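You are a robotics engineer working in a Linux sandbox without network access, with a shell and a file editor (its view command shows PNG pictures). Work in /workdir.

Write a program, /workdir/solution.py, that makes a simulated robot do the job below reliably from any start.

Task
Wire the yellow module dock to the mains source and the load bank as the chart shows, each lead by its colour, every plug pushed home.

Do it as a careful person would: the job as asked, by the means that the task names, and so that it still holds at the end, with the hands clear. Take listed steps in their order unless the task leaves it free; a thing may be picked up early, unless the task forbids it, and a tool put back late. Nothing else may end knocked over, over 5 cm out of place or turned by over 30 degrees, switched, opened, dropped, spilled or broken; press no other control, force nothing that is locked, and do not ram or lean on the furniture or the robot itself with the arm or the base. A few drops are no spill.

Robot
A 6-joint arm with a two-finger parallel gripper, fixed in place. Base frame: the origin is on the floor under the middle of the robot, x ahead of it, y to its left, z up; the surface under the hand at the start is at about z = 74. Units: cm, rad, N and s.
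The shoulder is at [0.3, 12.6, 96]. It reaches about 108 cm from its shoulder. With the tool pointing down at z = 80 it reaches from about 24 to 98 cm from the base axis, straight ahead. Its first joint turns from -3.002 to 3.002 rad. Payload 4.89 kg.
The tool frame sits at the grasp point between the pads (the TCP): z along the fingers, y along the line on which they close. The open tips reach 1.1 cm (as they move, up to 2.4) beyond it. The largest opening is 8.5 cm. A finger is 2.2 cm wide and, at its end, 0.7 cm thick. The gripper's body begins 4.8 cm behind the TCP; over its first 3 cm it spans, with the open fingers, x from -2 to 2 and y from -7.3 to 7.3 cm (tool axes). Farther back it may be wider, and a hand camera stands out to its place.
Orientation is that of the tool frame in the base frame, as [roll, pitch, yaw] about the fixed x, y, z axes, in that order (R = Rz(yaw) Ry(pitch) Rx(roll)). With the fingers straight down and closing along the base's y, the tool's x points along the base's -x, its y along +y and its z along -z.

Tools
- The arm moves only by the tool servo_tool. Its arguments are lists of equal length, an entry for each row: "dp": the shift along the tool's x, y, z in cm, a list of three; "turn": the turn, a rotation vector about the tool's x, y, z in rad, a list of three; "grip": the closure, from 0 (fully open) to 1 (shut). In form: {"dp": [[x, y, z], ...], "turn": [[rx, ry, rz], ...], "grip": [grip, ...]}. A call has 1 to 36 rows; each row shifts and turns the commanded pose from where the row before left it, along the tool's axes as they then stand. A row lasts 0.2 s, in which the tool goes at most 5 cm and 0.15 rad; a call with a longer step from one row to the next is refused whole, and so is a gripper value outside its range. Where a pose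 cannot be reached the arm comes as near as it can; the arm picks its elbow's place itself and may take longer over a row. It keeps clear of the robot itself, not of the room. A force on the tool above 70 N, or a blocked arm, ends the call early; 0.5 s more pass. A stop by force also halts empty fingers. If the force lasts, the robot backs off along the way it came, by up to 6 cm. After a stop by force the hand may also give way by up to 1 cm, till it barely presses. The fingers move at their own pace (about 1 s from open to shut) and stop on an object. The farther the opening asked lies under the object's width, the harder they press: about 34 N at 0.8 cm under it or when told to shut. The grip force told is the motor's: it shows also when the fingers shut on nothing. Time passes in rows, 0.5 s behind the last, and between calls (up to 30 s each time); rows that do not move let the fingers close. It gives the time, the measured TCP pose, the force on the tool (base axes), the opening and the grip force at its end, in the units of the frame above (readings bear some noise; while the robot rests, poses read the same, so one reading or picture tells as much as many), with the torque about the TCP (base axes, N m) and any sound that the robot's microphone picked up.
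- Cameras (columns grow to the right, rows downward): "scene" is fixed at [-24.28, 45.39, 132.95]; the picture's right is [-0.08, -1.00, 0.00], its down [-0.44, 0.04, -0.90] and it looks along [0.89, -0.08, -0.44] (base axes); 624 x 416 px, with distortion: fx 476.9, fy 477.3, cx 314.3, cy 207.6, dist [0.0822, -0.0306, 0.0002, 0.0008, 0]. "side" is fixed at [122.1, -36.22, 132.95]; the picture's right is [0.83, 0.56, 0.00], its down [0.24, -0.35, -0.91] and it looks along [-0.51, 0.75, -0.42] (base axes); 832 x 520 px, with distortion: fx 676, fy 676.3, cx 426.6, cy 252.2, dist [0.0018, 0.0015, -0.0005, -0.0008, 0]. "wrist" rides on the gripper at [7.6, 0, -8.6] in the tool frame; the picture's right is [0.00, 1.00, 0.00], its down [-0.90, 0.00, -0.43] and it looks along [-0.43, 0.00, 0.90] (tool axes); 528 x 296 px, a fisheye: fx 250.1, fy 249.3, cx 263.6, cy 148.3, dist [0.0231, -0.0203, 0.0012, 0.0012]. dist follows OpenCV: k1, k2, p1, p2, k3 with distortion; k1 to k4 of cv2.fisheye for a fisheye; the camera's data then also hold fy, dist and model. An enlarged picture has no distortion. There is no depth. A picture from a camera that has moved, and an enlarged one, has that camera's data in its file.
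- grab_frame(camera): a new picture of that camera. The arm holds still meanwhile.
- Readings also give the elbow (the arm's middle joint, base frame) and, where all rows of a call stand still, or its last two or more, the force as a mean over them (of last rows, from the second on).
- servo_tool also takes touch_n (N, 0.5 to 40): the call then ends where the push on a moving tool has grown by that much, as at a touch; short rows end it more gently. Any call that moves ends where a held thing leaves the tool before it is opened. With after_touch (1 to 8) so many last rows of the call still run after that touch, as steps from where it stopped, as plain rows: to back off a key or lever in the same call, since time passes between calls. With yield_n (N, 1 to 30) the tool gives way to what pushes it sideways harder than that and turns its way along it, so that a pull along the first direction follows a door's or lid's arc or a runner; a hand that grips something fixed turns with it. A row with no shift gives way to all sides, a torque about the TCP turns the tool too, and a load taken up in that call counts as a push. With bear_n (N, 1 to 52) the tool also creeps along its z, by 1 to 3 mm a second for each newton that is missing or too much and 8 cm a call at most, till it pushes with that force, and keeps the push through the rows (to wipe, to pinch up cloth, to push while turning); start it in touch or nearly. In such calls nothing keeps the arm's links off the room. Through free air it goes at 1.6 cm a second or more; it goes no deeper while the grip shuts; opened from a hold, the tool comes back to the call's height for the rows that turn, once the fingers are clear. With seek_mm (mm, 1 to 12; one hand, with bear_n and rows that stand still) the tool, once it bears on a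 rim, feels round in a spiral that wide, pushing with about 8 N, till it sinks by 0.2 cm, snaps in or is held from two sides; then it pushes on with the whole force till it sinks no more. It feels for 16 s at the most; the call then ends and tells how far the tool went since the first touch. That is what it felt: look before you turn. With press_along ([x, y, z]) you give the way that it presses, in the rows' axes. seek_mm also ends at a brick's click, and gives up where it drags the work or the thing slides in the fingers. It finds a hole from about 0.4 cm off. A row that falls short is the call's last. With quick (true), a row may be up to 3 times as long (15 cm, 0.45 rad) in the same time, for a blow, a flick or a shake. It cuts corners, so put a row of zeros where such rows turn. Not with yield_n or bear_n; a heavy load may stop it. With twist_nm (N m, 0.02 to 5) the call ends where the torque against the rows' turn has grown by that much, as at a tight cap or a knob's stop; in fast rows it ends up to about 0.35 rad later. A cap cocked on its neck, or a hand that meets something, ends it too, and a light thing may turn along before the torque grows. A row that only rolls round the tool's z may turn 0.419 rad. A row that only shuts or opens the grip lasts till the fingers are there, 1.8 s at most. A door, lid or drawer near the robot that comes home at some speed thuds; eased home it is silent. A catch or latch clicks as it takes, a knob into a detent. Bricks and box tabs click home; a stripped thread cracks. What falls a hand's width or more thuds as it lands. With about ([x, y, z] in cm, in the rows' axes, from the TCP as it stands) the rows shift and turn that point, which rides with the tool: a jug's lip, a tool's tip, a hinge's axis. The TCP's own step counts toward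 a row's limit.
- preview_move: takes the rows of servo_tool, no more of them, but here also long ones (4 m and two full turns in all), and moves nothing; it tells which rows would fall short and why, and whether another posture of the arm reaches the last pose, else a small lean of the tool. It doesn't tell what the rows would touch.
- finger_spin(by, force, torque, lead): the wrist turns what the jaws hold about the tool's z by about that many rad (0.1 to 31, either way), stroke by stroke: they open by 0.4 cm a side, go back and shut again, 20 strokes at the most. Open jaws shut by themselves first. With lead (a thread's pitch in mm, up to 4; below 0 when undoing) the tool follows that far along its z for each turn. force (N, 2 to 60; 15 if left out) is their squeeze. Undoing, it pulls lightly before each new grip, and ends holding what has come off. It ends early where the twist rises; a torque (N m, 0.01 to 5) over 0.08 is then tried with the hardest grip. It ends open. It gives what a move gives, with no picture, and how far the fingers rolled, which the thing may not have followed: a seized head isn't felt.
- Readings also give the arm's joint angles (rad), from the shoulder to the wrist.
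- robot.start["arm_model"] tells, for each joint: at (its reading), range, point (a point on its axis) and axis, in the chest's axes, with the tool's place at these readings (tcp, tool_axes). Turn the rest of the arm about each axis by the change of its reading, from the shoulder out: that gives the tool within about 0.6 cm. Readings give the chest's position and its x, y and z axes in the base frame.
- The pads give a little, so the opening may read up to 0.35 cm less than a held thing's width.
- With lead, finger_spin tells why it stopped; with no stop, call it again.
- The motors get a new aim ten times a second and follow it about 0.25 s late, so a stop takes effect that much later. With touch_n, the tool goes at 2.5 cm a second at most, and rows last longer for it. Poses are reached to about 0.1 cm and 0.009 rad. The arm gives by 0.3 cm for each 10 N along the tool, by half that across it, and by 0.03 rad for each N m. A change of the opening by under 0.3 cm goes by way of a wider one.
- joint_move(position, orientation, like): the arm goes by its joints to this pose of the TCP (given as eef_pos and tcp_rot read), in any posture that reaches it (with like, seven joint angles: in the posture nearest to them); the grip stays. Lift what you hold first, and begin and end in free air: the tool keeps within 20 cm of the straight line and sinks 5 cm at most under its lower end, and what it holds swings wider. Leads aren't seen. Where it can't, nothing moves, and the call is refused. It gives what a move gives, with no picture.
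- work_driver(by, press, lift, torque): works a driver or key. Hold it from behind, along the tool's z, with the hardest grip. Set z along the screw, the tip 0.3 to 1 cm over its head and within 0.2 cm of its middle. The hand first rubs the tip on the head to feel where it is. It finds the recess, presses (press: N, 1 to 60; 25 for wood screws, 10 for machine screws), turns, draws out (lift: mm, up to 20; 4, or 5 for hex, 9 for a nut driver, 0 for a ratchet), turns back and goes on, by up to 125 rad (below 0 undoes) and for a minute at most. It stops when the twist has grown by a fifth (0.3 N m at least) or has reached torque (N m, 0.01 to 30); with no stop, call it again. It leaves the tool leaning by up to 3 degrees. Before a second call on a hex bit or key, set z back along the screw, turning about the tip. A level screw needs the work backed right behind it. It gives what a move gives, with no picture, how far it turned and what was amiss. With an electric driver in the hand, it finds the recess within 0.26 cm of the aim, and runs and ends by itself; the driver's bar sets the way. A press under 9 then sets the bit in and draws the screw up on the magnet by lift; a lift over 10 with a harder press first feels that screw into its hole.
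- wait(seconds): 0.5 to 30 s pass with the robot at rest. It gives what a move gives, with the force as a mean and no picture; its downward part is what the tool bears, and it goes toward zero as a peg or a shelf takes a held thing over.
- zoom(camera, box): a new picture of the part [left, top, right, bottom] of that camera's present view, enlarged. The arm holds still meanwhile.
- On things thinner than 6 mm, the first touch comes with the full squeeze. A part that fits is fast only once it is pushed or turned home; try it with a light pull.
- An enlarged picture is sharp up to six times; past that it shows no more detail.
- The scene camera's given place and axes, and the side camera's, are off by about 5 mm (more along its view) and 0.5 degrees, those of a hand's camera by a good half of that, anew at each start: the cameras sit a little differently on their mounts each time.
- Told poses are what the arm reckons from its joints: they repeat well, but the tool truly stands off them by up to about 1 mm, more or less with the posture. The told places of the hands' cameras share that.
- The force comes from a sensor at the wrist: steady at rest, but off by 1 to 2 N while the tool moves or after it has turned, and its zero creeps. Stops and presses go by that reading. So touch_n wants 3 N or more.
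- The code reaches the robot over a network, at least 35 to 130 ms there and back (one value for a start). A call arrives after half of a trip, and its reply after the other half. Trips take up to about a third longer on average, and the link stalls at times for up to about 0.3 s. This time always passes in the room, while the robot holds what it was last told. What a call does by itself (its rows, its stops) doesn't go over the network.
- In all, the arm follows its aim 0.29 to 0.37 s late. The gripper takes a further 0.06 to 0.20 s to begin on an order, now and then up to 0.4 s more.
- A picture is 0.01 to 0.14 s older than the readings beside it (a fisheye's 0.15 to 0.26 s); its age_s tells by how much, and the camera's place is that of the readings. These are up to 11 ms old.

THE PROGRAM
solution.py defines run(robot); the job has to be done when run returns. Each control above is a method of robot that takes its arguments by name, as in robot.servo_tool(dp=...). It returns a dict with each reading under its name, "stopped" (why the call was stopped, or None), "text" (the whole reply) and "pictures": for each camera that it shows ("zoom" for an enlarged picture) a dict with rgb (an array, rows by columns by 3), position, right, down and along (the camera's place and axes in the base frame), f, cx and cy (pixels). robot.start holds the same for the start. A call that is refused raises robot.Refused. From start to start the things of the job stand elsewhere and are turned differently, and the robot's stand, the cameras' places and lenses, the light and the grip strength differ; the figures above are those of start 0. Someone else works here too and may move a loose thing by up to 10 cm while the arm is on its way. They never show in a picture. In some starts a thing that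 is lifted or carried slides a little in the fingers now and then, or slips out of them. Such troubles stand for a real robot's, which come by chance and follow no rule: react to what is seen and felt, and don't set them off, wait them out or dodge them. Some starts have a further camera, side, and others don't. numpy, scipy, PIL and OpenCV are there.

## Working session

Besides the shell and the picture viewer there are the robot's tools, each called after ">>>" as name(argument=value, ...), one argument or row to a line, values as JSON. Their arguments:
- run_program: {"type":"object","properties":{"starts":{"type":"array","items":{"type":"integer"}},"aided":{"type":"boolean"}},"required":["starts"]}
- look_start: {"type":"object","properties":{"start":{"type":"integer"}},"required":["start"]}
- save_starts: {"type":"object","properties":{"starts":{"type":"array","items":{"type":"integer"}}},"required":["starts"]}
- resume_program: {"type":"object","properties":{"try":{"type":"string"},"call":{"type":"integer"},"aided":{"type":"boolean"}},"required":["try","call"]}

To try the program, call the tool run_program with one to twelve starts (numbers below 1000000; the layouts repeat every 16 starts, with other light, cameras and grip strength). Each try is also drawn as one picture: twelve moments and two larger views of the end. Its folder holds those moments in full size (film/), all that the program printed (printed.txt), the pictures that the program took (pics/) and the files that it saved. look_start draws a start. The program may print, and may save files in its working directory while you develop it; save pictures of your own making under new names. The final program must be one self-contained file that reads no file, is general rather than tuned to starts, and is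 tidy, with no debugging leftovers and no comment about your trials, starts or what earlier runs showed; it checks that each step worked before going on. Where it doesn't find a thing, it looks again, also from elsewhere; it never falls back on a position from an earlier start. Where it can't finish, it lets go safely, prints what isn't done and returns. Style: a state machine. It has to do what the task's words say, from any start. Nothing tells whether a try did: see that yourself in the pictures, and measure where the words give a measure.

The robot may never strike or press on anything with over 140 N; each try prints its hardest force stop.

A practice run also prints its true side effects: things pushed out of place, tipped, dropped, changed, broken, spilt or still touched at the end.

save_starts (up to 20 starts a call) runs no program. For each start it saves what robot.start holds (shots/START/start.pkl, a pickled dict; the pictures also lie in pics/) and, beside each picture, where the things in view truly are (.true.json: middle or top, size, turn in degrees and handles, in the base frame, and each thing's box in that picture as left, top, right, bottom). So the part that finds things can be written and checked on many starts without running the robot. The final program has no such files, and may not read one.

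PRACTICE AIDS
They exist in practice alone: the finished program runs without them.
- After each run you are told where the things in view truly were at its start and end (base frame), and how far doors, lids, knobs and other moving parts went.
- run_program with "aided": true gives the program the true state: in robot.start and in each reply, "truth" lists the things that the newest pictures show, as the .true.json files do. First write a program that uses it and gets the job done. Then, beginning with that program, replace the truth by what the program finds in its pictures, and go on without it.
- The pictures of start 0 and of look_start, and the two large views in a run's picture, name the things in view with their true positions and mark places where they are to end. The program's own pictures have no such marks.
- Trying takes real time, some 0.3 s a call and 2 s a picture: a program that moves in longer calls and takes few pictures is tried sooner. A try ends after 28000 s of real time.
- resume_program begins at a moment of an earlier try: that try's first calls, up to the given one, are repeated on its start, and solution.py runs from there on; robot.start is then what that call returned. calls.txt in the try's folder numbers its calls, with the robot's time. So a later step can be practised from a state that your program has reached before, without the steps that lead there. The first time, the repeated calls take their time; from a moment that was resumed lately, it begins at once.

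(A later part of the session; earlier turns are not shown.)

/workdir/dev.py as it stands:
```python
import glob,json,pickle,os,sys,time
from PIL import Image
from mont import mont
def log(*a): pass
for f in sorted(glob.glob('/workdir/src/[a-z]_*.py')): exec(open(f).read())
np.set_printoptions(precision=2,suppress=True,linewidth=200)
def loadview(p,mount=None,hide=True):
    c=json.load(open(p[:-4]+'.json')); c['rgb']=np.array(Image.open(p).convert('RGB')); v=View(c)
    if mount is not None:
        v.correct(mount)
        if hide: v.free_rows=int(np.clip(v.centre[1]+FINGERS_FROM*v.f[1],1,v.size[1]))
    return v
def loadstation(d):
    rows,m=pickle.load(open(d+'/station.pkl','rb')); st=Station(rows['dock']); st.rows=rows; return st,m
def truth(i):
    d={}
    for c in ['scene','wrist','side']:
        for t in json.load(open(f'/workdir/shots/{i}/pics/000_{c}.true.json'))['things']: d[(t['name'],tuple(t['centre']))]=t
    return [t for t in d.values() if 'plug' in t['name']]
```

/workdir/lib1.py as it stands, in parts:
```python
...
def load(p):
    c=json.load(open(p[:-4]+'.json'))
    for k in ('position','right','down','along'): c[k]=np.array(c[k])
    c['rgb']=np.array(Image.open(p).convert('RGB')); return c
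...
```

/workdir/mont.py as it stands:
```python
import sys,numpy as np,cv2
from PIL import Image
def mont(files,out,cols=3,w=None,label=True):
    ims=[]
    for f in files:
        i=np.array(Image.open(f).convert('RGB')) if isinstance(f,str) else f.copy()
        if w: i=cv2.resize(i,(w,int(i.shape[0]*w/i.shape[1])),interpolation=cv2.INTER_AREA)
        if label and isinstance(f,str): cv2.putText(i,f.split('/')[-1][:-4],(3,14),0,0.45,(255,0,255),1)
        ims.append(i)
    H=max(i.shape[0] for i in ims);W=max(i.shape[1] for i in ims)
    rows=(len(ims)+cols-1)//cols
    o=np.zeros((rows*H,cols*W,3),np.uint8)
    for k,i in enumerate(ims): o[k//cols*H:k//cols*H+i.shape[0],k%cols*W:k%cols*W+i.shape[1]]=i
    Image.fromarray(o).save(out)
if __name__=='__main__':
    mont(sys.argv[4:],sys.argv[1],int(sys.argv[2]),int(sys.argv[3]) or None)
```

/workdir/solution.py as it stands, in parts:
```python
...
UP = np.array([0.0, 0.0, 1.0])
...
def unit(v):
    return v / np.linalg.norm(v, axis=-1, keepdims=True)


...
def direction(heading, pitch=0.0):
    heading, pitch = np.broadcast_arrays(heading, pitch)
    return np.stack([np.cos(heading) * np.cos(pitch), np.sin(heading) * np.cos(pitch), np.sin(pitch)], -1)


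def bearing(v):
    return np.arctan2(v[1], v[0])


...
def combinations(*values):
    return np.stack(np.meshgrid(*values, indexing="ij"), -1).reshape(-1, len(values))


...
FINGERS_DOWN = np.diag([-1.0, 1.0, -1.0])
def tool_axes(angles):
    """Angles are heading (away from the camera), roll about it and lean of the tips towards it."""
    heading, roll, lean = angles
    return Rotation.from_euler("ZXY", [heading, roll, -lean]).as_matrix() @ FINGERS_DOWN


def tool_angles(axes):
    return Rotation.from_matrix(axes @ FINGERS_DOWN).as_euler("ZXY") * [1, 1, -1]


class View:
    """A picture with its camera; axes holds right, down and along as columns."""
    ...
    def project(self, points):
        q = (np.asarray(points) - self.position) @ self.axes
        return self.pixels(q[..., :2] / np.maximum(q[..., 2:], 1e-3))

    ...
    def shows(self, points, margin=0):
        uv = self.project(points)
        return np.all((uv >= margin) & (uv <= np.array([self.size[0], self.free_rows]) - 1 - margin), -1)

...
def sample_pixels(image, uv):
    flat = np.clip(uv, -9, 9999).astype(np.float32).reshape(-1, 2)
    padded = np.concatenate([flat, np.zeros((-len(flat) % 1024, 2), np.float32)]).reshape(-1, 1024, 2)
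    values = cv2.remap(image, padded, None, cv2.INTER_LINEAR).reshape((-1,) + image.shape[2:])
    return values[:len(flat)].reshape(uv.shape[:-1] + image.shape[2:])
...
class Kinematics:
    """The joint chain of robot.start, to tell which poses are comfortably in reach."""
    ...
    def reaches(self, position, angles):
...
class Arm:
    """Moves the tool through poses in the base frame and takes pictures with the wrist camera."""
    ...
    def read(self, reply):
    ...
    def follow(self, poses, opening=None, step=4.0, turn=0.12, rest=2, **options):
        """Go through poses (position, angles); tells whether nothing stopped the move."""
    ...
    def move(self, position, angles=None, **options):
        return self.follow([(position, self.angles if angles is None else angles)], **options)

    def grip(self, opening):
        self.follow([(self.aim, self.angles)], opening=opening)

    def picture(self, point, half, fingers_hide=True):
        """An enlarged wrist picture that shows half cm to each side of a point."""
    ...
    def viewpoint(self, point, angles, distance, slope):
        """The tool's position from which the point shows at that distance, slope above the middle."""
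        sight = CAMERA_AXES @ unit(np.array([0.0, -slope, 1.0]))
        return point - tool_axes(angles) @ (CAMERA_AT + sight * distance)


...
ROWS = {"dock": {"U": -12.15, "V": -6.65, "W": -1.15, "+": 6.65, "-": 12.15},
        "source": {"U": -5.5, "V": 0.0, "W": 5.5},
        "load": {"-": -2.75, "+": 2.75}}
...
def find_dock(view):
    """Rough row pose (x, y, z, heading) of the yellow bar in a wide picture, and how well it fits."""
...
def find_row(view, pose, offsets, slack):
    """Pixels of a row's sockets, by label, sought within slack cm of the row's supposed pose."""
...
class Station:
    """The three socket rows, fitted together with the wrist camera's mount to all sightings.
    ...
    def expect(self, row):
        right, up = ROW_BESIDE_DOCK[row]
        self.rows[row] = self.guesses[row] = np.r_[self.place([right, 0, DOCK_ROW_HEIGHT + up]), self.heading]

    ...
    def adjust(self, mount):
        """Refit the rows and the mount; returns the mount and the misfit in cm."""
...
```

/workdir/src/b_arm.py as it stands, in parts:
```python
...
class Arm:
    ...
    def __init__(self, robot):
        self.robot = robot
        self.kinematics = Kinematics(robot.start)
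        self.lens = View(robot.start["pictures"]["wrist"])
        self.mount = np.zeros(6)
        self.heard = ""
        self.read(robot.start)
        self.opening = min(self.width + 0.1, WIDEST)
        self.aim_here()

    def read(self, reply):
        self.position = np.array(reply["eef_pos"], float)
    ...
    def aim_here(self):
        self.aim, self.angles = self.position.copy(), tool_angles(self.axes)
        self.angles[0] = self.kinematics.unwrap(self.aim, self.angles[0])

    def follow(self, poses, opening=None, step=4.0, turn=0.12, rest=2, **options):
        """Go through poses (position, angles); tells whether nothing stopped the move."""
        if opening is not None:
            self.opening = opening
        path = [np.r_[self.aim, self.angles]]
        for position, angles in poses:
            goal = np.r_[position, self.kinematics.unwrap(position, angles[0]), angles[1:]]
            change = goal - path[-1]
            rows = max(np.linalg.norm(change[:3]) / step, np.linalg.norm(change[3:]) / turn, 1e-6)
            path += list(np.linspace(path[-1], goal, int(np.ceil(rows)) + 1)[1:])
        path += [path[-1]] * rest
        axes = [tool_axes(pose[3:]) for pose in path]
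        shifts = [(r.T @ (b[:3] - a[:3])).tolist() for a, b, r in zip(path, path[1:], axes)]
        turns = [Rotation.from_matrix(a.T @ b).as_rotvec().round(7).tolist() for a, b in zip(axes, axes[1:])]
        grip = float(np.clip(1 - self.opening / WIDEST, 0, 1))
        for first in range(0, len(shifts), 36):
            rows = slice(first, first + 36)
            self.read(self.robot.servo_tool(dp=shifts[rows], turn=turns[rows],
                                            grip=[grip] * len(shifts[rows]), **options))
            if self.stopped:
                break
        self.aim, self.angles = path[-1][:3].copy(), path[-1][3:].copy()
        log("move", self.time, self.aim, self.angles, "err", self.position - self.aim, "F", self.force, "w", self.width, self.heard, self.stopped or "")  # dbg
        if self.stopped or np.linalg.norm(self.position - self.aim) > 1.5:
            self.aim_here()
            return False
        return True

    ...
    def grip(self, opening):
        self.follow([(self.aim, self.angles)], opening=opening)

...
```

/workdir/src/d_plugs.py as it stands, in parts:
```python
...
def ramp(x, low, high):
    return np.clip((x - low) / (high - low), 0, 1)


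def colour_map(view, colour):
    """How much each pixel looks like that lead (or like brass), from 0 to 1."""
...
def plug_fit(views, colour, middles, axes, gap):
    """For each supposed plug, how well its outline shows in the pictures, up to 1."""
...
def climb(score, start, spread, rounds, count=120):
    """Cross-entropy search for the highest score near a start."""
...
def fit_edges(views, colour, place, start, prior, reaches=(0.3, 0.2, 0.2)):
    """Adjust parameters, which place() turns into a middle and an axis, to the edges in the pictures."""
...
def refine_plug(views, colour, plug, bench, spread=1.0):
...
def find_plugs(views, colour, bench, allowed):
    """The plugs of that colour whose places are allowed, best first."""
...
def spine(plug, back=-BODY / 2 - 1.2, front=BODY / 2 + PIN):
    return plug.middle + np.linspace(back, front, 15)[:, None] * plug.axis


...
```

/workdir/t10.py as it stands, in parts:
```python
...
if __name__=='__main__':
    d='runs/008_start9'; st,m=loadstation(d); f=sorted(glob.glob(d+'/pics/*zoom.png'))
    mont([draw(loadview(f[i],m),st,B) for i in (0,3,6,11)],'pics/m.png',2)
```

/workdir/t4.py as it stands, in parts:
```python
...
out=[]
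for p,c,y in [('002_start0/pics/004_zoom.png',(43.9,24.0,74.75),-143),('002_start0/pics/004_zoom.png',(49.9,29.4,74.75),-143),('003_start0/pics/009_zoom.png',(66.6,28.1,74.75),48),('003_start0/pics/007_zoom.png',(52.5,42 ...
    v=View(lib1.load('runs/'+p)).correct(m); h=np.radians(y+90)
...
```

View /workdir/pics/m.png

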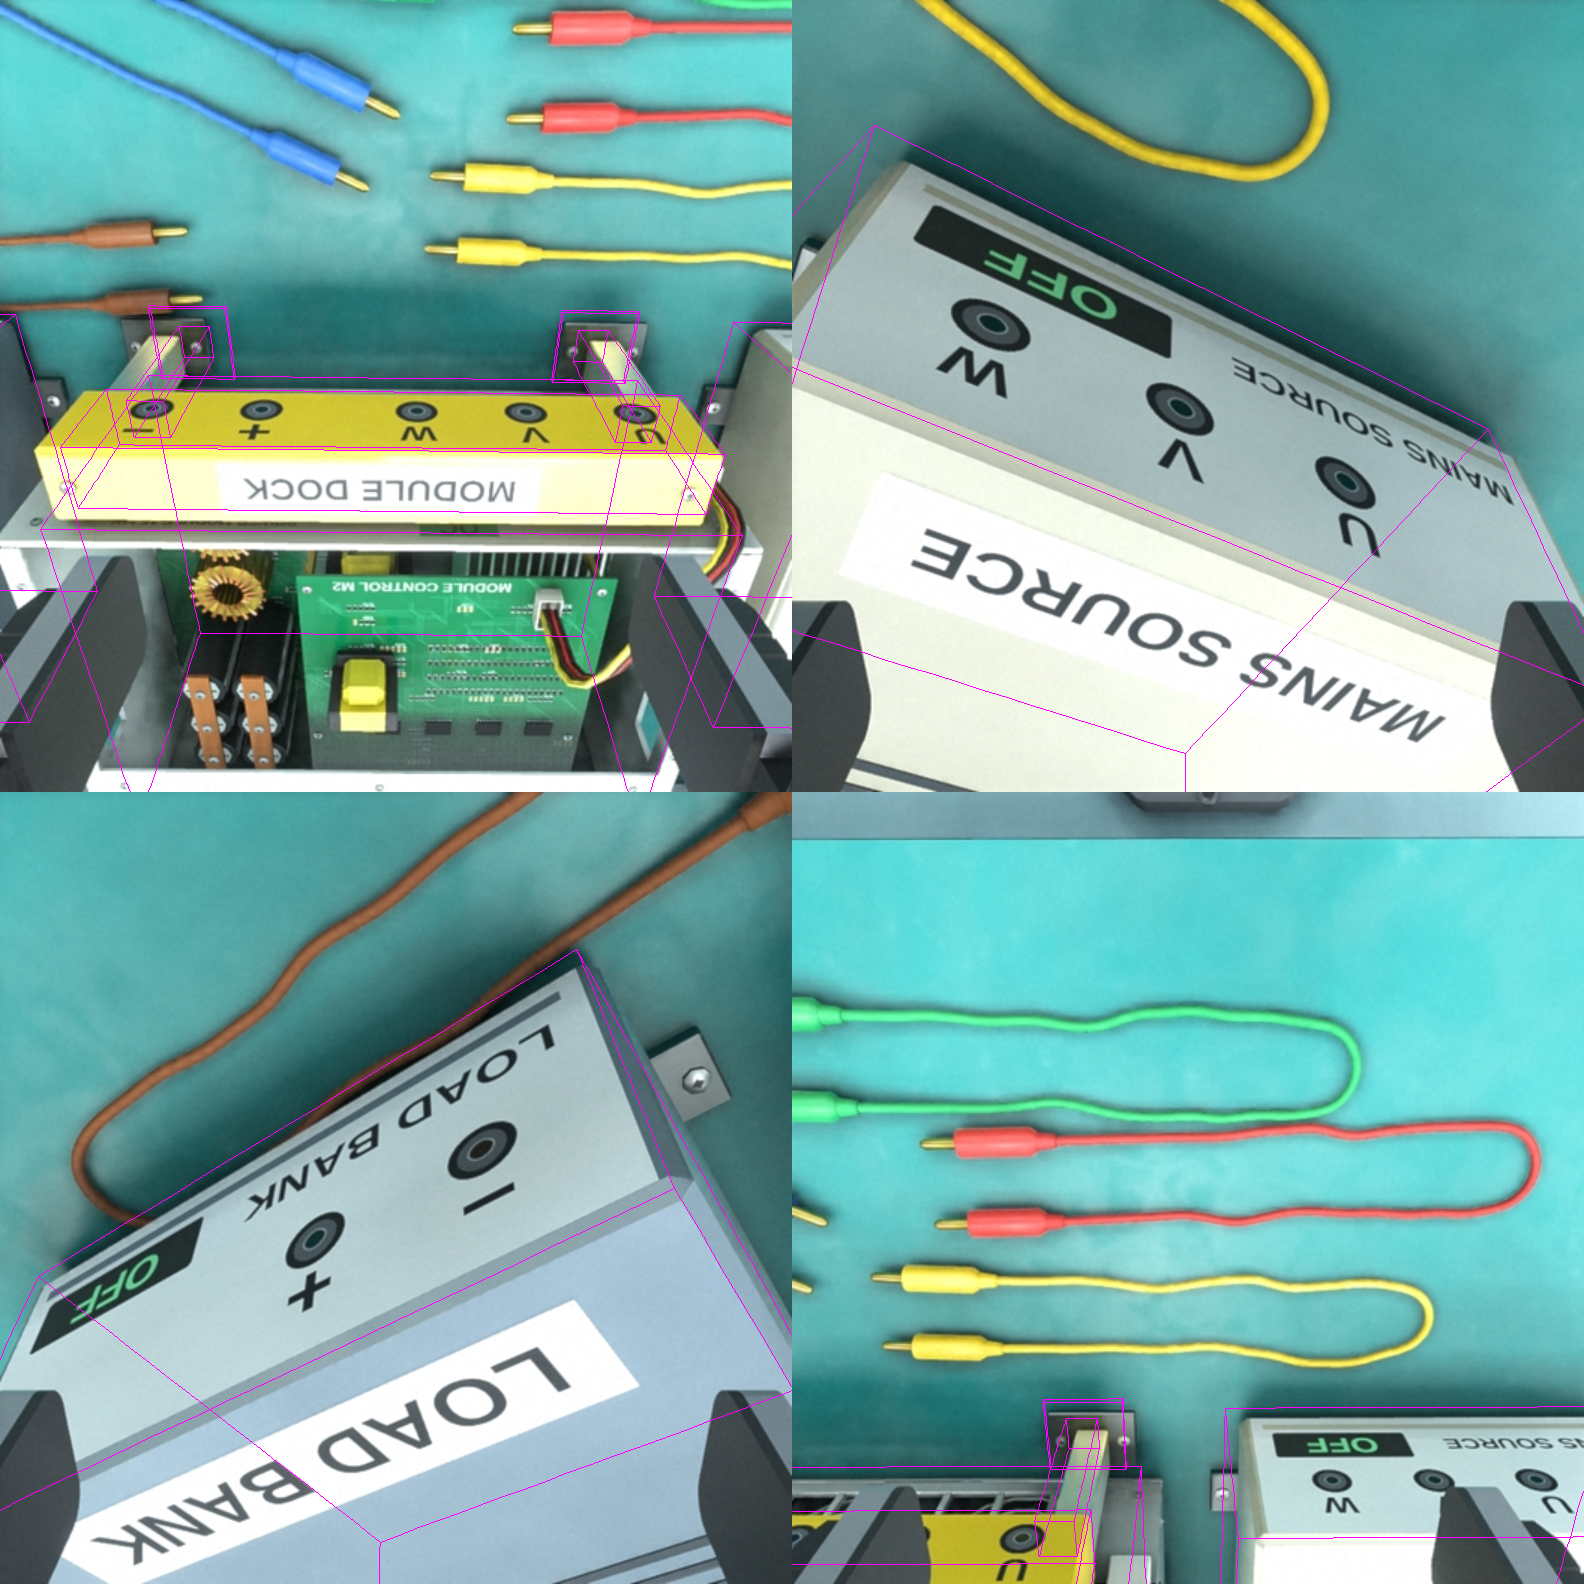

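```bash
cd /workdir && cat > src/e_plan.py <<'EOF'


# ---------------------------------------------------------------- room for the hand

# What stands on the bench, as boxes (low corner, high corner) in station coordinates.
DOCK_BAR = np.array([[-15.5, 0.0, 10.2], [16.7, 4.5, 16.1]])
FURNITURE = np.array([DOCK_BAR,
                      [[-14.6, 0.8, -1], [-12.4, 3.5, 11]], [[13.5, 0.8, -1], [15.8, 3.5, 11]],        # its legs
                      [[-16.0, -0.1, -1], [-11.2, 4.5, 0.5]], [[12.2, -0.1, -1], [17.2, 4.5, 0.5]],    # their feet
                      [[-18.8, 4.5, -1], [19.8, 40, 17]], [[-19.5, 2.5, 6], [-10, 14, 20.5]],          # module, harness
                      [[-48.8, 0.0, -1], [-23.1, 30, 12.7]], [[-23.2, 3.2, -1], [-21.3, 6.2, 1.0]],    # source, bracket
                      [[24.9, 0.0, -1], [50.3, 30, 12.7]], [[23.0, 2.5, -1], [25.0, 6.2, 1.0]]])       # load, bracket
TIPS = 2.38             # the nearly shut finger tips lie this far beyond the TCP
PAD_HALF = 1.1

# A way to take hold: the TCP's position, the tool's angles, the opening and how awkward it is.
Grasp = namedtuple("Grasp", "position angles opening cost")


def hand_section(height, opening):
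    """Half the hand's depth (x) and width (y) at a height above the finger tips."""
    half, knuckle = opening / 2, 6.1 + opening / 4
    depth = np.interp(height, [3.7, 3.8, 6.0, 6.1, 10.9, 11.0, 14.9, 15.0], [1.1, 1.45, 1.45, 2.0, 2.0, 3.75, 3.75, 4.6])
    width = np.interp(height, [0, 0.7, 3.0, 4.6, 8.5, 10.5, 11.5, 15], [half + 0.7, half + 1.2, half + 1.5, half + 3.1, knuckle, knuckle, 4.4, 4.6])
    return depth, width


def hand_points(opening):
    """Points on the hand's outside, in the tool frame."""
    points = []
    for height in [0, 0.7, 1.8, 3, 3.8, 4.6, 6.1, 7.3, 8.5, 9.5, 10.5, 11, 12, 13.5, 15, 17, 19, 22]:
        depth, width = hand_section(height, opening)
        around = direction(np.arange(12) * np.pi / 6)[:, :2] if height >= 11 else combinations([-1, 1], [-1, -0.6, 0.6, 1])
        points += [(x * depth, y * width, height) for x, y in around]
    points += list(combinations([-5.8], [-1.6, 1.6], [11, 12.5, 14, 16]))
    points += list(combinations([6.5, 8.5, 10.4], [-1.7, 1.7], [10.7, 12.6, 14.5]))
    return np.array(points) * [1, 1, -1] + [0, 0, TIPS]


def box_distance(points, box):
    beyond = np.maximum(box[0] - points, points - box[1])
    return np.linalg.norm(beyond.clip(0), axis=-1) + beyond.max(-1).clip(None, 0)


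def cable_cloud(views, station, around, colour, plug):
    """Points near a place that look like the same lead in all pictures, leaving out the given plug."""
    reach = np.arange(-8.0, 8.01, 0.25)
    local = station.local(around) * [1, 1, 0] + combinations(reach, reach, np.r_[0.23, np.arange(0.6, 12, 0.35)])
    local = local[(box_distance(local, DOCK_BAR) > 2.5) & (local[:, 1] < 2.5)]
    points, cloud = station.place(local), []
    pixels, shown = [view.project(points) for view in views], [view.shows(points) for view in views]
    for lead in HUES:
        hit = np.sum(shown, 0) >= min(3, len(views))
        for view, uv, seen in zip(views, pixels, shown):
            image = colour_map(view, lead).copy()
            if lead == colour or lead == "yellow":
                radius = (BODY_RADIUS + 0.2) * view.f[0] / np.linalg.norm(plug.middle - view.position)
                line = view.project(spine(plug, -BODY / 2 - 1.5 if lead == colour else BODY / 2))
                cv2.polylines(image, [line.round().astype(np.int32)], False, 0, int(2 * radius))
            hit[hit] = (sample_pixels(image, uv[hit]) > 0.4) | ~seen[hit] if hit.any() else False
        cloud.append(points[hit])
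    return np.vstack(cloud)


class Room:
    """Tells how well the hand fits between the furniture, the fitted plugs and the cables."""

    def __init__(self, station, fitted, cloud=np.zeros((0, 3))):
        self.station, self.cloud = station, cloud[::len(cloud) // 2500 + 1]
        sockets = [station.local(station.socket(socket)) for socket in fitted]
        self.boxes = list(FURNITURE) + [p + np.array([[-0.7, -5.6, -0.7], [0.7, 0, 0.7]]) for p in sockets]

    def clearance(self, positions, axes, opening, backs=(0.0, 2.0, 4.5)):
        """The least gap on the way in along the tool's z, and the height of the hand's lowest point."""
        points = self.station.local(positions[:, None] + hand_points(opening) @ axes.transpose(0, 2, 1)).astype(np.float32)
        way, gap = (axes[:, :, 2] @ self.station.axes)[:, None], np.full(len(points), 3.0)
        low, high = points.min((0, 1)) - 6, points.max((0, 1)) + 6
        for box in self.boxes:
            if np.all(box[0] < high) and np.all(box[1] > low):
                for back in backs:
                    gap = np.minimum(gap, box_distance(points - way * back, box).min(1))
        return gap, points[..., 2].min(1)

    def clutter(self, positions, axes, opening):
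        """How much cable the hand would pinch, tread on or brush."""
        x, y, z = np.abs((self.cloud - positions[:, None] - axes[:, None, :, 2] * (TIPS + 0.3)) @ axes).transpose(2, 0, 1)
        behind = np.sum((self.cloud - positions[:, None]) * axes[:, None, :, 2], -1) < TIPS + 0.3
        depth, width = hand_section(z, opening)
        inside = behind * ramp(depth - x, -0.4, 0) * ramp(width - y, -0.4, 0)
        weight = np.where(z < 2.0, np.where(y < opening / 2, 1.0, 0.5), 0.08)
        return np.sqrt(np.sum(inside * weight, 1)) / 3


def plug_frame(plug):
    side = unit(np.cross(UP, plug.axis))
    return np.column_stack([plug.axis, side, np.cross(plug.axis, side)])


def plan_grasp(plug, room, kinematics):
    """The best grasp across the plug's body from which it can be pushed into a socket."""
    roll, lean, shift = combinations(np.linspace(-0.36, 0.36, 13), [0.0, 0.1, 0.2, 0.3, 0.42], [-0.5, -1.0, -0.1]).T
    axes = plug_frame(plug) @ Rotation.from_euler("XY", np.column_stack([roll, -lean])).as_matrix() @ FINGERS_DOWN
    options = []
    for opening in (3.2, 2.4):
        positions = plug.middle + shift[:, None] * plug.axis - axes[:, :, 2] * (TIPS - 0.5)
        sink = (0.12 - room.clearance(positions, axes, opening, ())[1]).clip(0) / -axes[:, 2, 2]
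        positions = positions - axes[:, :, 2] * sink[:, None]
        overlap = 0.5 - sink + 0.6 * np.tan(lean)
        gap = room.clearance(positions, axes, opening)[0]
        cost = (3 * (lean - 0.2) ** 2 + 2 * roll ** 2 + 0.5 * (shift + 0.5) ** 2 + 0.25 * (3.2 - opening)
                + 0.8 * ramp(gap, 1.2, 0.3) + 1.5 * ramp(overlap, 0.4, 0.1) + room.clutter(positions, axes, opening))
        options += [(cost[i], positions[i], axes[i], opening) for i in np.flatnonzero((gap > 0.3) & (overlap > 0.12))]
    for cost, position, tool, opening in sorted(options, key=lambda option: option[0])[:40]:
        if kinematics.reaches(position, tool_angles(tool)):
            return Grasp(position, tool_angles(tool), opening, cost)
    return None
EOF
cat > src/f_job.py <<'EOF'


# ---------------------------------------------------------------- the job

# The chart: each lead's two sockets, the one away from the dock first.
WIRING = {"yellow": [("source", "U"), ("dock", "U")],
          "red": [("source", "W"), ("dock", "W")],
          "green": [("source", "V"), ("dock", "V")],
          "brown": [("load", "+"), ("dock", "+")],
          "blue": [("load", "-"), ("dock", "-")]}
HOLD = 0.0
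RELEASE = 3.0
TRAVEL = 23.0


class Job:
    def __init__(self, robot):
        self.robot, self.arm = robot, Arm(robot)
        self.fitted = {}
        self.tries = {}

    def travel(self, position, angles, opening=None):
        arm, height = self.arm, self.station.bench + TRAVEL
        up = np.r_[arm.aim[:2], max(arm.aim[2], height)]
        over = np.r_[position[:2], max(position[2], height)]
        return arm.follow([(up, arm.angles), (over, angles), (position, angles)], opening=opening)

    def look(self, point, angles, distance, half, slope=0.25):
        position = self.arm.viewpoint(point, angles, distance, slope)
        if not self.arm.kinematics.reaches(position, angles):
            log("unreachable view", self.station.local(point), angles)  # dbg
            return None
        self.travel(position, angles)
        return self.arm.picture(point, half)

    def look_around(self, point, half, distance=35.0):
        views = [self.look(point, [self.station.heading, roll, lean], distance, half) for roll, lean in [(0.35, 0.05), (0.0, 0.45), (-0.35, 0.05)]]
        return [view for view in views if view]

    def loose(self, points):
        local = self.station.local(points)
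        allowed = (local[..., 1] < 3.5) & (np.min([box_distance(local, box) for box in FURNITURE], 0) > 0.2)
        for socket in self.fitted:
            allowed &= np.linalg.norm(points - self.station.socket(socket) + self.station.inward(socket) * BODY / 2, axis=-1) > 2.5
        return allowed

    def survey(self):
        arm = self.arm
        pose, fit = find_dock(View(self.robot.start["pictures"]["scene"]))
        self.station = station = Station(pose)
        for row, turn, lean, distance in [("dock", 0, 0.1, 34), ("dock", 0, 0.6, 27), ("dock", 0.6, 0.2, 29), ("source", 0.5, 0.2, 24), ("source", -0.4, 0.4, 24), ("dock", -0.6, 0.2, 29), ("load", -0.6, 0.25, 24), ("load", 0.3, 0.45, 24)]:
            first = not any(s[1] == row for s in station.sightings)
            if row not in station.rows:
                station.expect(row)
            pose = station.rows[row]
            view = self.look(pose[:3], [pose[3] + turn, 0, lean], distance, (20 if first else 16) if row == "dock" else 11, 0.05)
            found = find_row(view, pose, ROWS[row], 6 if first else 2)
            station.sightings.append((view, row, found))
            arm.mount, misfit = station.adjust(arm.mount)
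        log("station", station.rows, arm.mount, misfit)  # dbg
        save("station", (station.rows, arm.mount))  # dbg

    def overview(self, colour):
        side = -1 if WIRING[colour][0][0] == "source" else 1
        views = self.look_around(self.station.place([side * 11, -13, 0]), 23, 40)
        return find_plugs(views, colour, self.station.bench, self.loose)

    def held_plug(self, colour):
        """The plug between the fingers, in the tool frame."""
        arm = self.arm
        view = arm.picture(arm.position + arm.axes @ [-1.0, 0, 1.6], 4.2, fingers_hide=False)

        def place(x):
            return arm.position + x[..., :3] @ arm.axes.T, direction(np.pi + 0 * x[..., 3], x[..., 3]) @ arm.axes.T

        expected = np.r_[self.held.middle, np.arcsin(self.held.axis[2])]
        rough = climb(lambda x: plug_fit([view], colour, *place(x), 0.12) - 0.02 * np.sum(((x - expected) / [1.5, 0.5, 0.4, 0.25]) ** 2, -1), expected, [0.3, 0.15, 0.15, 0.06], 7)
        x = fit_edges([view], colour, place, rough, lambda x: (x - expected) / [1.0, 0.5, 0.15, 0.06], (0.15, 0.1, 0.1))
        fit = float(plug_fit([view], colour, *place(x), 0.12))
        log("held", expected, rough, x, "fit %.2f" % fit)  # dbg
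        return Plug(x[:3], direction(np.pi, x[3]), fit)

    def insertion_pose(self, socket, gap, roll=0.0):
        """The tool's pose with the held plug on the socket's axis, the pin's tip gap cm before the panel."""
        inward = self.station.inward(socket)
        angles = np.array([bearing(inward), roll, -np.arcsin(self.held.axis[2])])
        tip = self.held.middle + self.held.axis * (BODY / 2 + PIN)
        return self.station.socket(socket) - inward * gap - tool_axes(angles) @ tip, angles

    def fit_one(self, colour, socket):
        arm, station = self.arm, self.station
        log("=====", colour, socket)  # dbg
        plugs = self.overview(colour)
        room = Room(station, self.fitted)
        options = []
        for plug in plugs:
            grasp = plan_grasp(plug, room, arm.kinematics)
            log("plug", station.local(plug.middle), plug.axis @ station.axes, "fit %.2f" % plug.fit, grasp and grasp.cost)  # dbg
            if grasp and plug.fit > 0.6:
                options.append((grasp.cost + 0.15 * -station.local(plug.middle)[1], plug))
        if not options:
            return False
        plug = min(options, key=lambda o: o[0])[1]
        views = self.look_around(plug.middle, 11)
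        plug = refine_plug(views, colour, plug, station.bench)
        cloud = cable_cloud(views, station, plug.middle, colour, plug)
        grasp = plan_grasp(plug, Room(station, self.fitted, cloud), arm.kinematics)
        log("close", station.local(plug.middle), plug.axis @ station.axes, "fit %.2f" % plug.fit, len(cloud), grasp)  # dbg
        if not grasp:
            return False
        way = tool_axes(grasp.angles)[:, 2]
        self.travel(grasp.position - way * 20, grasp.angles, grasp.opening)
        arm.move(grasp.position - way * 4)
        arm.move(grasp.position, touch_n=6, step=1.0)
        arm.grip(HOLD)
        self.held = Plug(arm.axes.T @ (plug.middle - arm.position) * [1, 0, 1], unit(arm.axes.T @ plug.axis * [1, 0, 1]), 1.0)
        log("width", arm.width)  # dbg
        lifted = grasp.position - way * 5
        if not 1.2 < arm.width < 1.7:
            arm.grip(grasp.opening)
            arm.move(grasp.position - way * 20)
            return False
        front, angles = self.insertion_pose(socket, 5.0)
        height = station.bench + 17
        start = station.local(lifted)
        start = station.place([start[0], min(start[1], -9), 17])
        over = np.r_[front[:2], height]
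        arm.follow([(lifted, grasp.angles), (start, grasp.angles), (over, angles), (front, angles)], step=2.5, turn=0.1)
        self.held = self.held_plug(colour)
        arm.move(*self.insertion_pose(socket, 0.6))
        arm.picture(arm.position + arm.axes @ [-2.0, 0, 1.6], 4.2, fingers_hide=False)
        arm.heard = ""
        goal = self.insertion_pose(socket, -PIN - 0.6)
        arm.move(*goal, touch_n=20, step=0.3)
        short = (goal[0] - arm.position) @ station.inward(socket) - 0.6
        log("pushed", colour, socket, "short %.2f" % short, arm.heard)  # dbg
        arm.move(arm.position - station.inward(socket) * 0.0, opening=RELEASE, rest=4)
        arm.move(arm.position - arm.axes[:, 2] * 6)
        if short < 0.4:
            self.fitted[socket] = colour
        return short < 0.4


def run(robot):
    job = Job(robot)
    job.survey()
    for colour, sockets in WIRING.items():
        for socket in sockets:
            if not job.fit_one(colour, socket):
                break
    job.travel(job.station.place([0, -25, 35]), job.arm.angles)
    print(len(job.fitted), "fitted")
EOF
cat > src/dbg.py <<'EOF'
LOG = open("log.txt", "w")  # dbg
np.set_printoptions(precision=2, suppress=True, linewidth=220)  # dbg
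def log(*a): print(*a, file=LOG, flush=True)  # dbg
def save(name, x): import pickle; pickle.dump(x, open(name + ".pkl", "wb"))  # dbg
EOF
cat > build.py <<'EOF'
import glob,sys
final='final' in sys.argv
src=[open(f).read() for f in sorted(glob.glob('/workdir/src/[a-z]_*.py'))]
src.insert(1,open('/workdir/src/dbg.py').read())
s=''.join(src)
for a in sys.argv[1:]:
    if a.endswith('.py'): s+=open(a).read()
if final: s=''.join(l for l in s.splitlines(True) if not l.rstrip().endswith('# dbg'))
compile(s,'solution.py','exec')
open('/workdir/solution.py','w').write(s); print(len(s.splitlines()),'lines')
EOF
sed -i 's/^def log(\*a): pass/def log(*a): pass\ndef save(*a): pass/' dev.py
python3 - <<'EOF'
exec(open('/workdir/dev.py').read().replace('from mont import mont',''))
import pickle
d='runs/008_start9'; st,m=loadstation(d)
vs=[loadview(p,m) for p in sorted(glob.glob(d+'/pics/*zoom.png'))[-4:]]
K=Kinematics(pickle.load(open('shots/9/start.pkl','rb')))
for c in HUES:
    for p in find_plugs(vs,c,st.bench,lambda p: st.local(p)[...,1]<-0.3):
        t=time.time(); cl=cable_cloud(vs,st,p.middle,c,p); t1=time.time()
        g=plan_grasp(p,Room(st,[],cl),K); print(c,st.local(p.middle),len(cl),g and (st.local(g.position),g.angles,g.opening,round(g.cost,2)),'%.1f %.1f'%(t1-t,time.time()-t1))
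EOF
python3 build.py
```

```text
red [-10.02 -16.61   0.88] 8189 (array([-11.07, -16.75,   2.84]), array([-0.76,  0.06,  0.28]), 3.2, np.float64(1.91)) 0.2 0.2
red [-10.1  -12.32   0.87] 9229 (array([-11.44, -12.24,   2.85]), array([-0.75, -0.06,  0.4 ]), 2.4, np.float64(1.13)) 0.1 0.2
brown [16.14 -1.22  0.84] 1038 (array([17.81, -1.66,  3.09]), array([ 2.43, -0.24,  0.27]), 2.4, np.float64(2.5)) 0.1 0.2
brown [16.47 -5.51  0.77] 247 (array([18.1 , -5.38,  2.72]), array([2.44, 0.  , 0.31]), 3.2, np.float64(0.21)) 0.1 0.1
yellow [-5.96 -9.05  0.83] 5816 (array([-6.81, -9.15,  2.79]), array([-0.81,  0.06,  0.18]), 3.2, np.float64(1.57)) 0.1 0.2
yellow [-5.8  -4.76  0.86] 3801 (array([-6.49, -5.41,  3.03]), array([-0.81,  0.3 ,  0.07]), 2.4, np.float64(3.93)) 0.1 0.2
green [ -0.01 -22.71   0.81] 2700 (array([ -0.09, -22.95,   2.77]), array([-0.81,  0.12, -0.01]), 3.2, np.float64(0.23)) 0.1 0.1
green [  0.06 -18.43   0.84] 3791 (array([ -0.58, -18.31,   2.72]), array([-0.8 , -0.06,  0.08]), 3.2, np.float64(0.04)) 0.1 0.1
blue [ 5.16 -9.97  0.81] 1716 (array([  6.04, -10.24,   2.81]), array([1.93, 0.06, 0.2 ]), 3.2, np.float64(0.01)) 0.1 0.2
blue [  3.4  -13.89   0.81] 2769 (array([  4.41, -14.48,   2.86]), array([ 1.93, -0.06,  0.31]), 3.2, np.float64(0.5)) 0.1 0.2
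857 lines
```

>>> run_program(
  starts=[0],
)

```text
start 0: the program ran to its end; ended at 332 s after 173 calls; force stops 0; side effects: none; picture: runs/009_start0/film.png
truly, at the start (base frame, cm): yellow power lead middle [42.4, 56.1, 74.3]; yellow test plug middle [52.5, 42.9, 74.7], turned -131.0 degrees; yellow test plug middle [55.6, 46.2, 74.7], turned -121.0 degrees; green power lead middle [35.2, 38.4, 74.3]; green test plug middle [43.9, 24.0, 74.7], turned -143.0 degrees; green test plug middle [47.3, 26.7, 74.7], turned -142.0 degrees; red power lead middle [39.0, 41.5, 74.7]; red test plug middle [49.9, 29.4, 74.7], turned -143.0 degrees; red test plug middle [53.7, 33.3, 74.7], turned -119.0 degrees; brown power lead middle [77.7, 15.7, 74.3]; brown test plug middle [63.7, 25.2, 74.7], turned -133.0 degrees; brown test plug middle [66.6, 28.1, 74.7], turned -132.0 degrees; blue power lead middle [76.3, 11.5, 74.5]; blue test plug middle [60.3, 15.8, 74.7], turned 67.0 degrees; blue test plug middle [61.3, 19.5, 74.7], turned 63.0 degrees
truly, at the end (base frame, cm): yellow power lead middle [36.7, 52.9, 74.5]; yellow test plug middle [41.0, 62.8, 74.7], turned 22.0 degrees; yellow test plug middle [53.0, 46.0, 74.8], turned -105.0 degrees; green power lead middle [35.2, 41.9, 76.3]; green test plug middle [45.3, 22.8, 74.8], turned 50.0 degrees; green test plug middle [41.3, 62.5, 81.8], turned 137.0 degrees; red power lead middle [37.1, 42.9, 75.1]; red test plug middle [49.9, 29.5, 74.8], turned -135.0 degrees; red test plug middle [45.0, 56.9, 74.7], turned -7.0 degrees; brown power lead middle [76.2, 19.0, 76.0]; brown test plug middle [58.3, 34.4, 74.8], turned 89.0 degrees; brown test plug middle [89.4, 14.4, 81.8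], turned 134.0 degrees; blue power lead middle [75.7, 9.1, 74.5]; blue test plug middle [57.9, 14.0, 74.8], turned 72.0 degrees; blue test plug middle [81.0, 20.0, 75.0], turned -82.0 degrees
2 fitted
```

```bash
cd /workdir && cut -c1-230 runs/009_start0/log.txt | grep -v "^move.*w 8.5\|^move.*w 2.9[0-9]*  *$" | sed -n 1,75p; ls runs/009_start0/pics | grep -c zoom.png
```

```text
station {'dock': array([66.06, 39.99, 86.39,  0.79]), 'source': array([42.46, 63.55, 81.86,  0.79]), 'load': array([88.6 , 17.42, 81.88,  0.79])} [ 0.29 -0.31 -0.78 -0.    0.   -0.  ] 0.008800301418831593
===== yellow ('source', 'U')
plug [-11.88  -7.58   0.71] [1.   0.07 0.01] fit 1.00 0.10209561202821346
plug [-12.    -3.12   0.74] [0.97 0.23 0.01] fit 1.00 None
close [-11.89  -7.56   0.8 ] [1.   0.07 0.01] fit 1.00 1560 Grasp(position=array([50.97, 44.05, 76.84]), angles=array([-0.72,  0.06,  0.31]), opening=2.4, cost=np.float64(0.7502164737651207))
move 50.5 [45.58 47.23 95.84] [-0.72  0.06  0.31] err [ 0.07 -0.08 -0.04] F [-0.25  2.98  1.9 ] w 2.37  
move 52.4 [49.89 44.68 80.64] [-0.72  0.06  0.31] err [ 0.07 -0.08 -0.02] F [0.05 3.04 1.62] w 2.37  
move 55.1 [50.97 44.05 76.84] [-0.72  0.06  0.31] err [ 0.06 -0.08 -0.01] F [-0.45  0.28 -0.47] w 2.37  
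move 56.9 [50.97 44.05 76.84] [-0.72  0.06  0.31] err [ 0.06 -0.08 -0.  ] F [-0.47  0.14 -0.23] w 1.48  
width 1.48
move 63.0 [32.67 61.54 86.61] [ 0.79  0.   -0.3 ] err [ 0.05 -0.05 -0.1 ] F [ 0.83 -6.61 -4.21] w 1.48  
held [-0.87  0.    2.42  0.3 ] [-0.77 -0.09  2.42  0.26] [-0.76 -0.11  2.44  0.27] fit 0.74
move 64.8 [35.66 64.68 86.44] [ 0.79  0.   -0.27] err [ 0.04 -0.03 -0.12] F [ 0.88 -6.31 -4.47] w 1.48  
move 67.3 [37.92 66.94 86.44] [ 0.79  0.   -0.27] err [-1.25 -1.26  0.17] F [-2.2 -2.2  4.7] w 1.48  stopped in row 9: the force on the tool changed by as much as was asked; the commanded pose now lies on the row's line, as far al
pushed yellow ('source', 'U') short 1.18 
===== red ('source', 'W')
plug [ -4.15 -18.85   0.75] [ 0.99 -0.14  0.01] fit 1.00 0.0
plug [ -4.22 -13.61   0.74] [0.96 0.28 0.01] fit 1.00 0.0
plug [-19.4  -17.43   0.39] [-0.98  0.07 -0.21] fit 0.44 0.0
close [ -4.25 -13.58   0.74] [0.96 0.28 0.01] fit 1.00 862 Grasp(position=array([52.64, 33.83, 76.69]), angles=array([-0.5 ,  0.  ,  0.21]), opening=3.2, cost=np.float64(0.0))
move 95.3 [48.92 35.86 96.23] [-0.5   0.    0.21] err [-0.12 -0.19 -0.48] F [-0.81  6.14  3.9 ] w 3.15  
move 97.2 [51.9  34.23 80.6 ] [-0.5   0.    0.21] err [ 0.   -0.09 -0.48] F [-0.48  6.28  3.87] w 3.15  
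move 99.8 [52.64 33.83 76.69] [-0.5   0.    0.21] err [-0.04  0.01 -0.17] F [-1.1   0.5   6.38] w 3.15  stopped in row 6: the force on the tool changed by as much as was asked; the commanded pose now lies on the row's line, as far
move 101.7 [52.6  33.84 76.52] [-0.5   0.01  0.21] err [ 0.01 -0.01  0.09] F [-0.42 -0.84  2.17] w 1.44  
width 1.44
move 107.7 [40.19 53.49 85.46] [ 0.79  0.   -0.2 ] err [ 0.    0.02 -0.02] F [ 1.62 -5.72 -3.78] w 1.44  
held [-0.54 -0.    2.02  0.2 ] [-0.45 -0.12  1.99  0.14] [-0.49 -0.11  2.04  0.14] fit 0.89
move 109.5 [43.06 56.52 85.02] [ 0.79  0.   -0.14] err [-0.01  0.03 -0.03] F [ 1.91 -5.97 -3.95] w 1.44  
move 111.8 [45.32 58.79 85.02] [ 0.79  0.   -0.14] err [-1.47 -1.41 -0.03] F [-2.1 -1.2 -0.7] w 1.44  stopped in row 8: the force on the tool changed by as much as was asked; the commanded pose now lies on the row's line, as far a
pushed red ('source', 'W') short 1.44 
===== green ('source', 'V')
plug [ -4.65 -26.93   0.8 ] [ 0.99 -0.12  0.01] fit 1.00 0.0
plug [ -4.17 -22.67   0.81] [ 0.99 -0.12  0.  ] fit 1.00 0.0
plug [-29.23  -0.21   4.46] [-0.92  0.3  -0.26] fit 0.45 None
close [ -4.13 -22.64   0.76] [ 0.99 -0.12  0.01] fit 1.00 1708 Grasp(position=array([47.06, 26.99, 76.65]), angles=array([-0.9 ,  0.  ,  0.01]), opening=2.4, cost=np.float64(1.4083891925166834))
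move 139.2 [46.91 27.18 96.65] [-0.9   0.    0.01] err [ 0.11 -0.15 -0.2 ] F [-2.75  8.8   5.37] w 2.33  
move 141.1 [47.03 27.03 80.65] [-0.9   0.    0.01] err [ 0.13 -0.03 -0.22] F [-2.03  9.1   4.72] w 2.37  
move 143.9 [47.06 26.99 76.65] [-0.9   0.    0.01] err [ 0.19  0.01 -0.18] F [-0.15 -0.26  0.36] w 2.33  
move 145.6 [47.06 26.99 76.65] [-0.9   0.    0.01] err [ 0.19  0.01 -0.18] F [-0.29 -0.02  0.33] w 1.44  
width 1.44
move 152.2 [36.17 57.26 83.55] [0.79 0.   0.  ] err [ 0.12 -0.04 -0.01] F [ 3.25 -8.79 -6.26] w 1.44  
held [ 0.01 -0.    1.7  -0.  ] [ 0.08 -0.06  1.69 -0.02] [ 0.06 -0.1   1.72 -0.02] fit 0.61
move 153.9 [39.22 60.46 83.42] [0.79 0.   0.02] err [ 0.15 -0.05  0.02] F [ 3.12 -9.08 -5.98] w 1.44  
move 157.4 [41.49 62.72 83.42] [0.79 0.   0.02] err [-0.35 -0.37  0.05] F [-14.79 -12.57   4.98] w 1.44 snap stopped in row 13: the force on the tool changed by as much as was asked; the commanded pose now lies on the row's line, 
pushed green ('source', 'V') short -0.09 snap
move 159.6 [41.14 62.35 83.47] [0.79 0.   0.01] err [0.   0.   0.01] F [-0.25 -0.3  -0.15] w 3.0 snap 
move 161.1 [41.1  62.28 89.48] [0.79 0.   0.01] err [-0.03  0.03 -0.08] F [-0.19  0.06  0.16] w 3.0 snap 
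===== green ('dock', 'V')
move 164.7 [ 55.15  29.83 102.69] [0.79 0.35 0.05] err [ 0.02  0.03 -0.05] F [0.36 0.24 0.59] w 3.0 snap 
move 167.3 [ 39.45  28.92 101.39] [0.79 0.   0.45] err [ 0.05 -0.01 -0.05] F [ 1.04 -0.9  -0.83] w 3.0 snap 
move 170.1 [ 40.34  44.62 102.69] [ 0.79 -0.35  0.05] err [ 0.04  0.05 -0.08] F [-0.18 -0.07 -0.73] w 3.0 snap 
plug [ -2.74 -26.85   0.76] [1.   0.09 0.01] fit 1.00 0.0
plug [-29.95  -4.07  10.54] [0.61 0.6  0.52] fit 0.61 0.11869418485841202
move 173.8 [ 47.76  51.59 108.67] [0.79 0.35 0.05] err [ 0.02  0.02 -0.07] F [0.   0.66 0.3 ] w 3.0 snap 
move 176.6 [ 34.49  50.77 107.95] [0.79 0.   0.45] err [-0.02  0.05 -0.08] F [ 1.13 -0.94 -0.56] w 3.0 snap 
move 179.2 [ 35.29  64.04 108.67] [ 0.79 -0.35  0.05] err [-0.02  0.01 -0.08] F [-0.37 -0.44 -0.63] w 3.0 snap 
close [-28.84  -3.42  11.03] [0.7  0.68 0.23] fit 0.04 2611 Grasp(position=array([41.98, 57.75, 86.62]), angles=array([0.01, 0.12, 0.43]), opening=3.2, cost=np.float64(0.0288))
move 183.3 [ 33.68  55.52 104.69] [0.01 0.12 0.43] err [ 0.01  0.01 -0.1 ] F [-0.1   3.36  1.51] w 3.11 snap 
move 185.2 [40.32 57.31 90.24] [0.01 0.12 0.43] err [ 0.01  0.03 -0.08] F [0.18 3.51 1.7 ] w 3.11 snap 
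move 188.0 [41.98 57.75 86.62] [0.01 0.12 0.43] err [ 0.01  0.01 -0.03] F [ 0.07  0.48 -0.03] w 3.11 snap 
move 189.9 [41.98 57.75 86.62] [0.01 0.12 0.43] err [ 0.01 -0.   -0.03] F [ 0.09  0.35 -0.05] w 0.0 snap 
width 0.0
move 191.9 [41.98 57.75 86.62] [0.01 0.12 0.43] err [ 0.01 -0.   -0.03] F [ 0.26  0.34 -0.18] w 3.18 snap 
move 194.0 [ 33.68  55.52 104.69] [0.01 0.12 0.43] err [ 0.01  0.05 -0.11] F [-0.02 -0.32 -0.16] w 3.18 snap 
===== brown ('load', '+')
move 198.4 [ 70.72  14.28 102.69] [0.79 0.35 0.05] err [ 0.08  0.03 -0.08] F [ 0.91 -2.87 -1.  ] w 3.18 snap 
move 201.1 [ 55.01  13.37 101.39] [0.79 0.   0.45] err [ 0.03 -0.02 -0.03] F [ 1.29 -4.05 -2.65] w 3.18 snap 
move 203.8 [ 55.9   29.07 102.69] [ 0.79 -0.35  0.05] err [ 0.01 -0.   -0.04] F [-0.02 -3.14 -2.86] w 3.18 snap 
plug [  9.17 -12.17   0.83] [-1.   -0.04 -0.  ] fit 0.99 0.0
plug [ 9.21 -8.03  0.83] [-1.   -0.06 -0.01] fit 0.98 0.0072
move 207.3 [72.66 21.11 98.96] [0.79 0.35 0.05] err [ 0.09  0.02 -0.06] F [ 0.56 -2.66 -1.25] w 3.18 snap 
move 210.0 [59.4  20.29 98.24] [0.79 0.   0.45] err [ 0.03 -0.   -0.07] F [ 1.56 -4.09 -2.74] w 3.18 snap 
move 212.7 [60.2  33.56 98.96] [ 0.79 -0.35  0.05] err [ 0.05  0.04 -0.07] F [ 0.27 -3.48 -2.7 ] w 3.18 snap 
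close [ 9.17 -8.02  0.87] [-1.   -0.06 -0.  ] fit 1.00 807 Grasp(position=array([67.18, 27.43, 76.75]), angles=array([ 2.42, -0.06, -0.  ]), opening=3.2, cost=np.float64(0.12720000000000004))
move 217.8 [66.36 26.55 96.72] [ 2.42 -0.06 -0.  ] err [ 0.1   0.   -0.08] F [ 2.23 -9.23 -5.92] w 3.18 snap 
62
```

View /workdir/runs/009_start0/film.png

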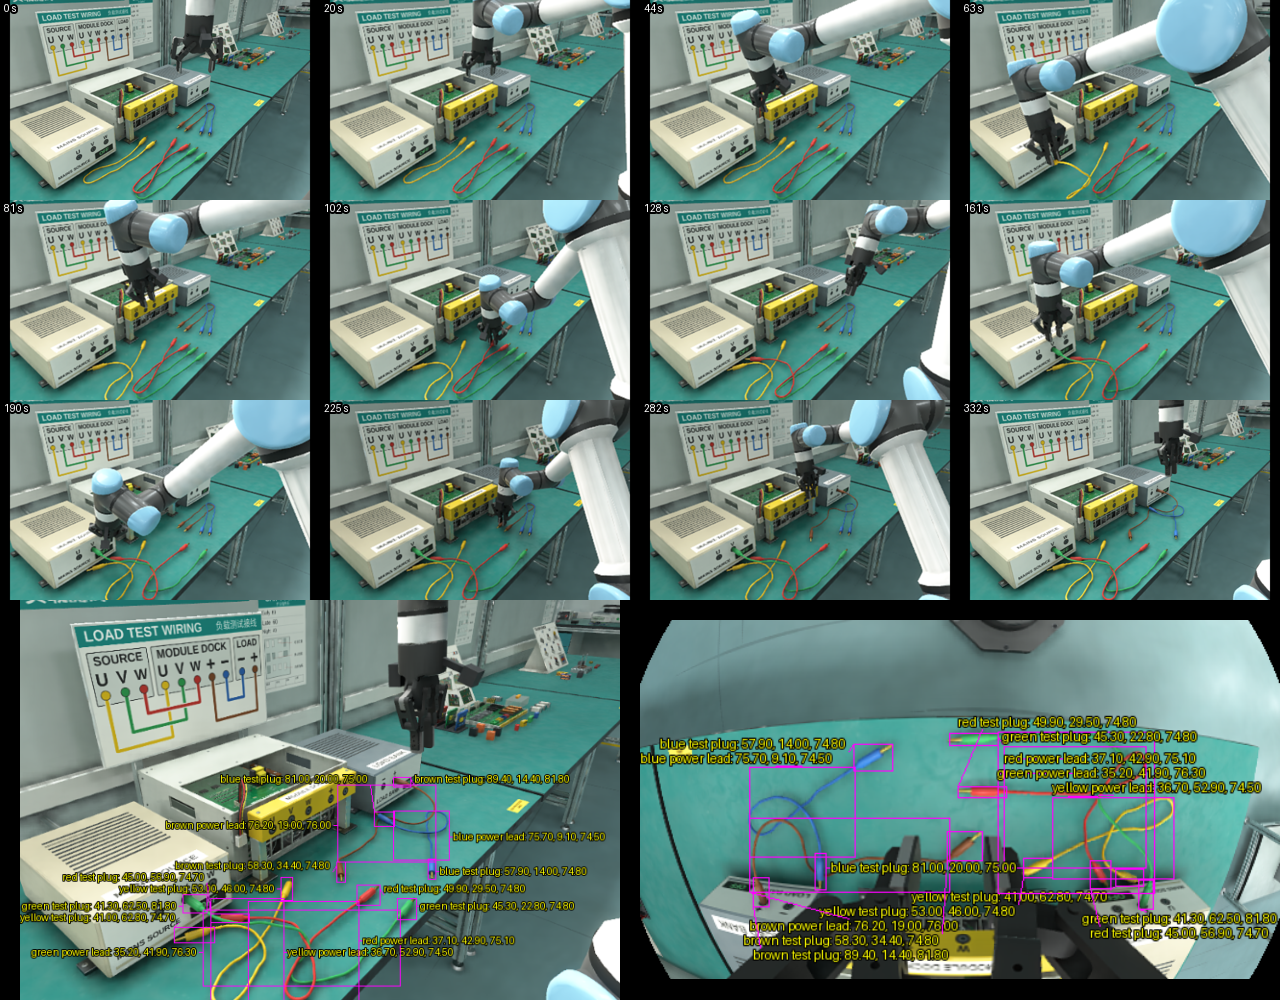

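```bash
cd /workdir && grep -m1 "stopped in" runs/009_start0/log.txt | cut -c100-; ls runs/009_start0/pics | grep zoom.png | tr '\n' ' ' | sed 's/_zoom.png//g'; python3 - <<'EOF'
s=open('src/b_arm.py').read()
s=s.replace('''        path = [np.r_[self.aim, self.angles]]
''','''        self.aim_here()
        path = [np.r_[self.aim, self.angles]]
''')
s=s.replace('''        self.follow([(self.aim, self.angles)], opening=opening)''','''        self.follow([], opening=opening, rest=3)''')
open('src/b_arm.py','w').write(s)
s=open('src/f_job.py').read()
s=s.replace("roll, -np.arcsin(self.held.axis[2])","roll, np.arcsin(self.held.axis[2])")
open('src/f_job.py','w').write(s)
EOF
cat > t11.py <<'EOF'
from dev import *
d='runs/009_start0'; st,m=loadstation(d); f=sorted(glob.glob(d+'/pics/*zoom.png'))
ims=[]
for c,k,P in [('yellow',11,[-11.89,-7.56,.8]),('green',27,[-4.13,-22.64,.8])]:
    vs=[loadview(p,m) for p in f[k:k+3]]
    p=refine_plug(vs,c,Plug(st.place(P),st.axes[:,0],0),st.bench); cl=cable_cloud(vs,st,p.middle,c,p); L=st.local(cl)-np.array(P)*[1,1,0]
    top=np.zeros((528,528,3),np.uint8)
    for q in L[np.argsort(L[:,2])]: cv2.circle(top,(int(264-q[0]*30),int(264+q[1]*30)),3,[int(x) for x in cv2.applyColorMap(np.uint8([[min(255,q[2]*40)]]),cv2.COLORMAP_JET)[0,0][::-1]],-1)
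    ims+=[v.rgb for v in vs]+[top]
mont(ims,'pics/m.png',4,400)
EOF
python3 t11.py
```

```text
  stopped in row 9: the force on the tool changed by as much as was asked; the commanded pose now lies on the row's line, as far along as the tool got
002 005 007 010 012 015 017 020 022 025 027 030 032 035 044 046 053 055 058 060 063 065 074 076 082 085 087 090 092 094 102 104 110 112 115 117 119 122 131 134 136 138 140 143 150 152 158 160 162 165 167 169 176 178 184 186 188 190 193 195 202 204 
```

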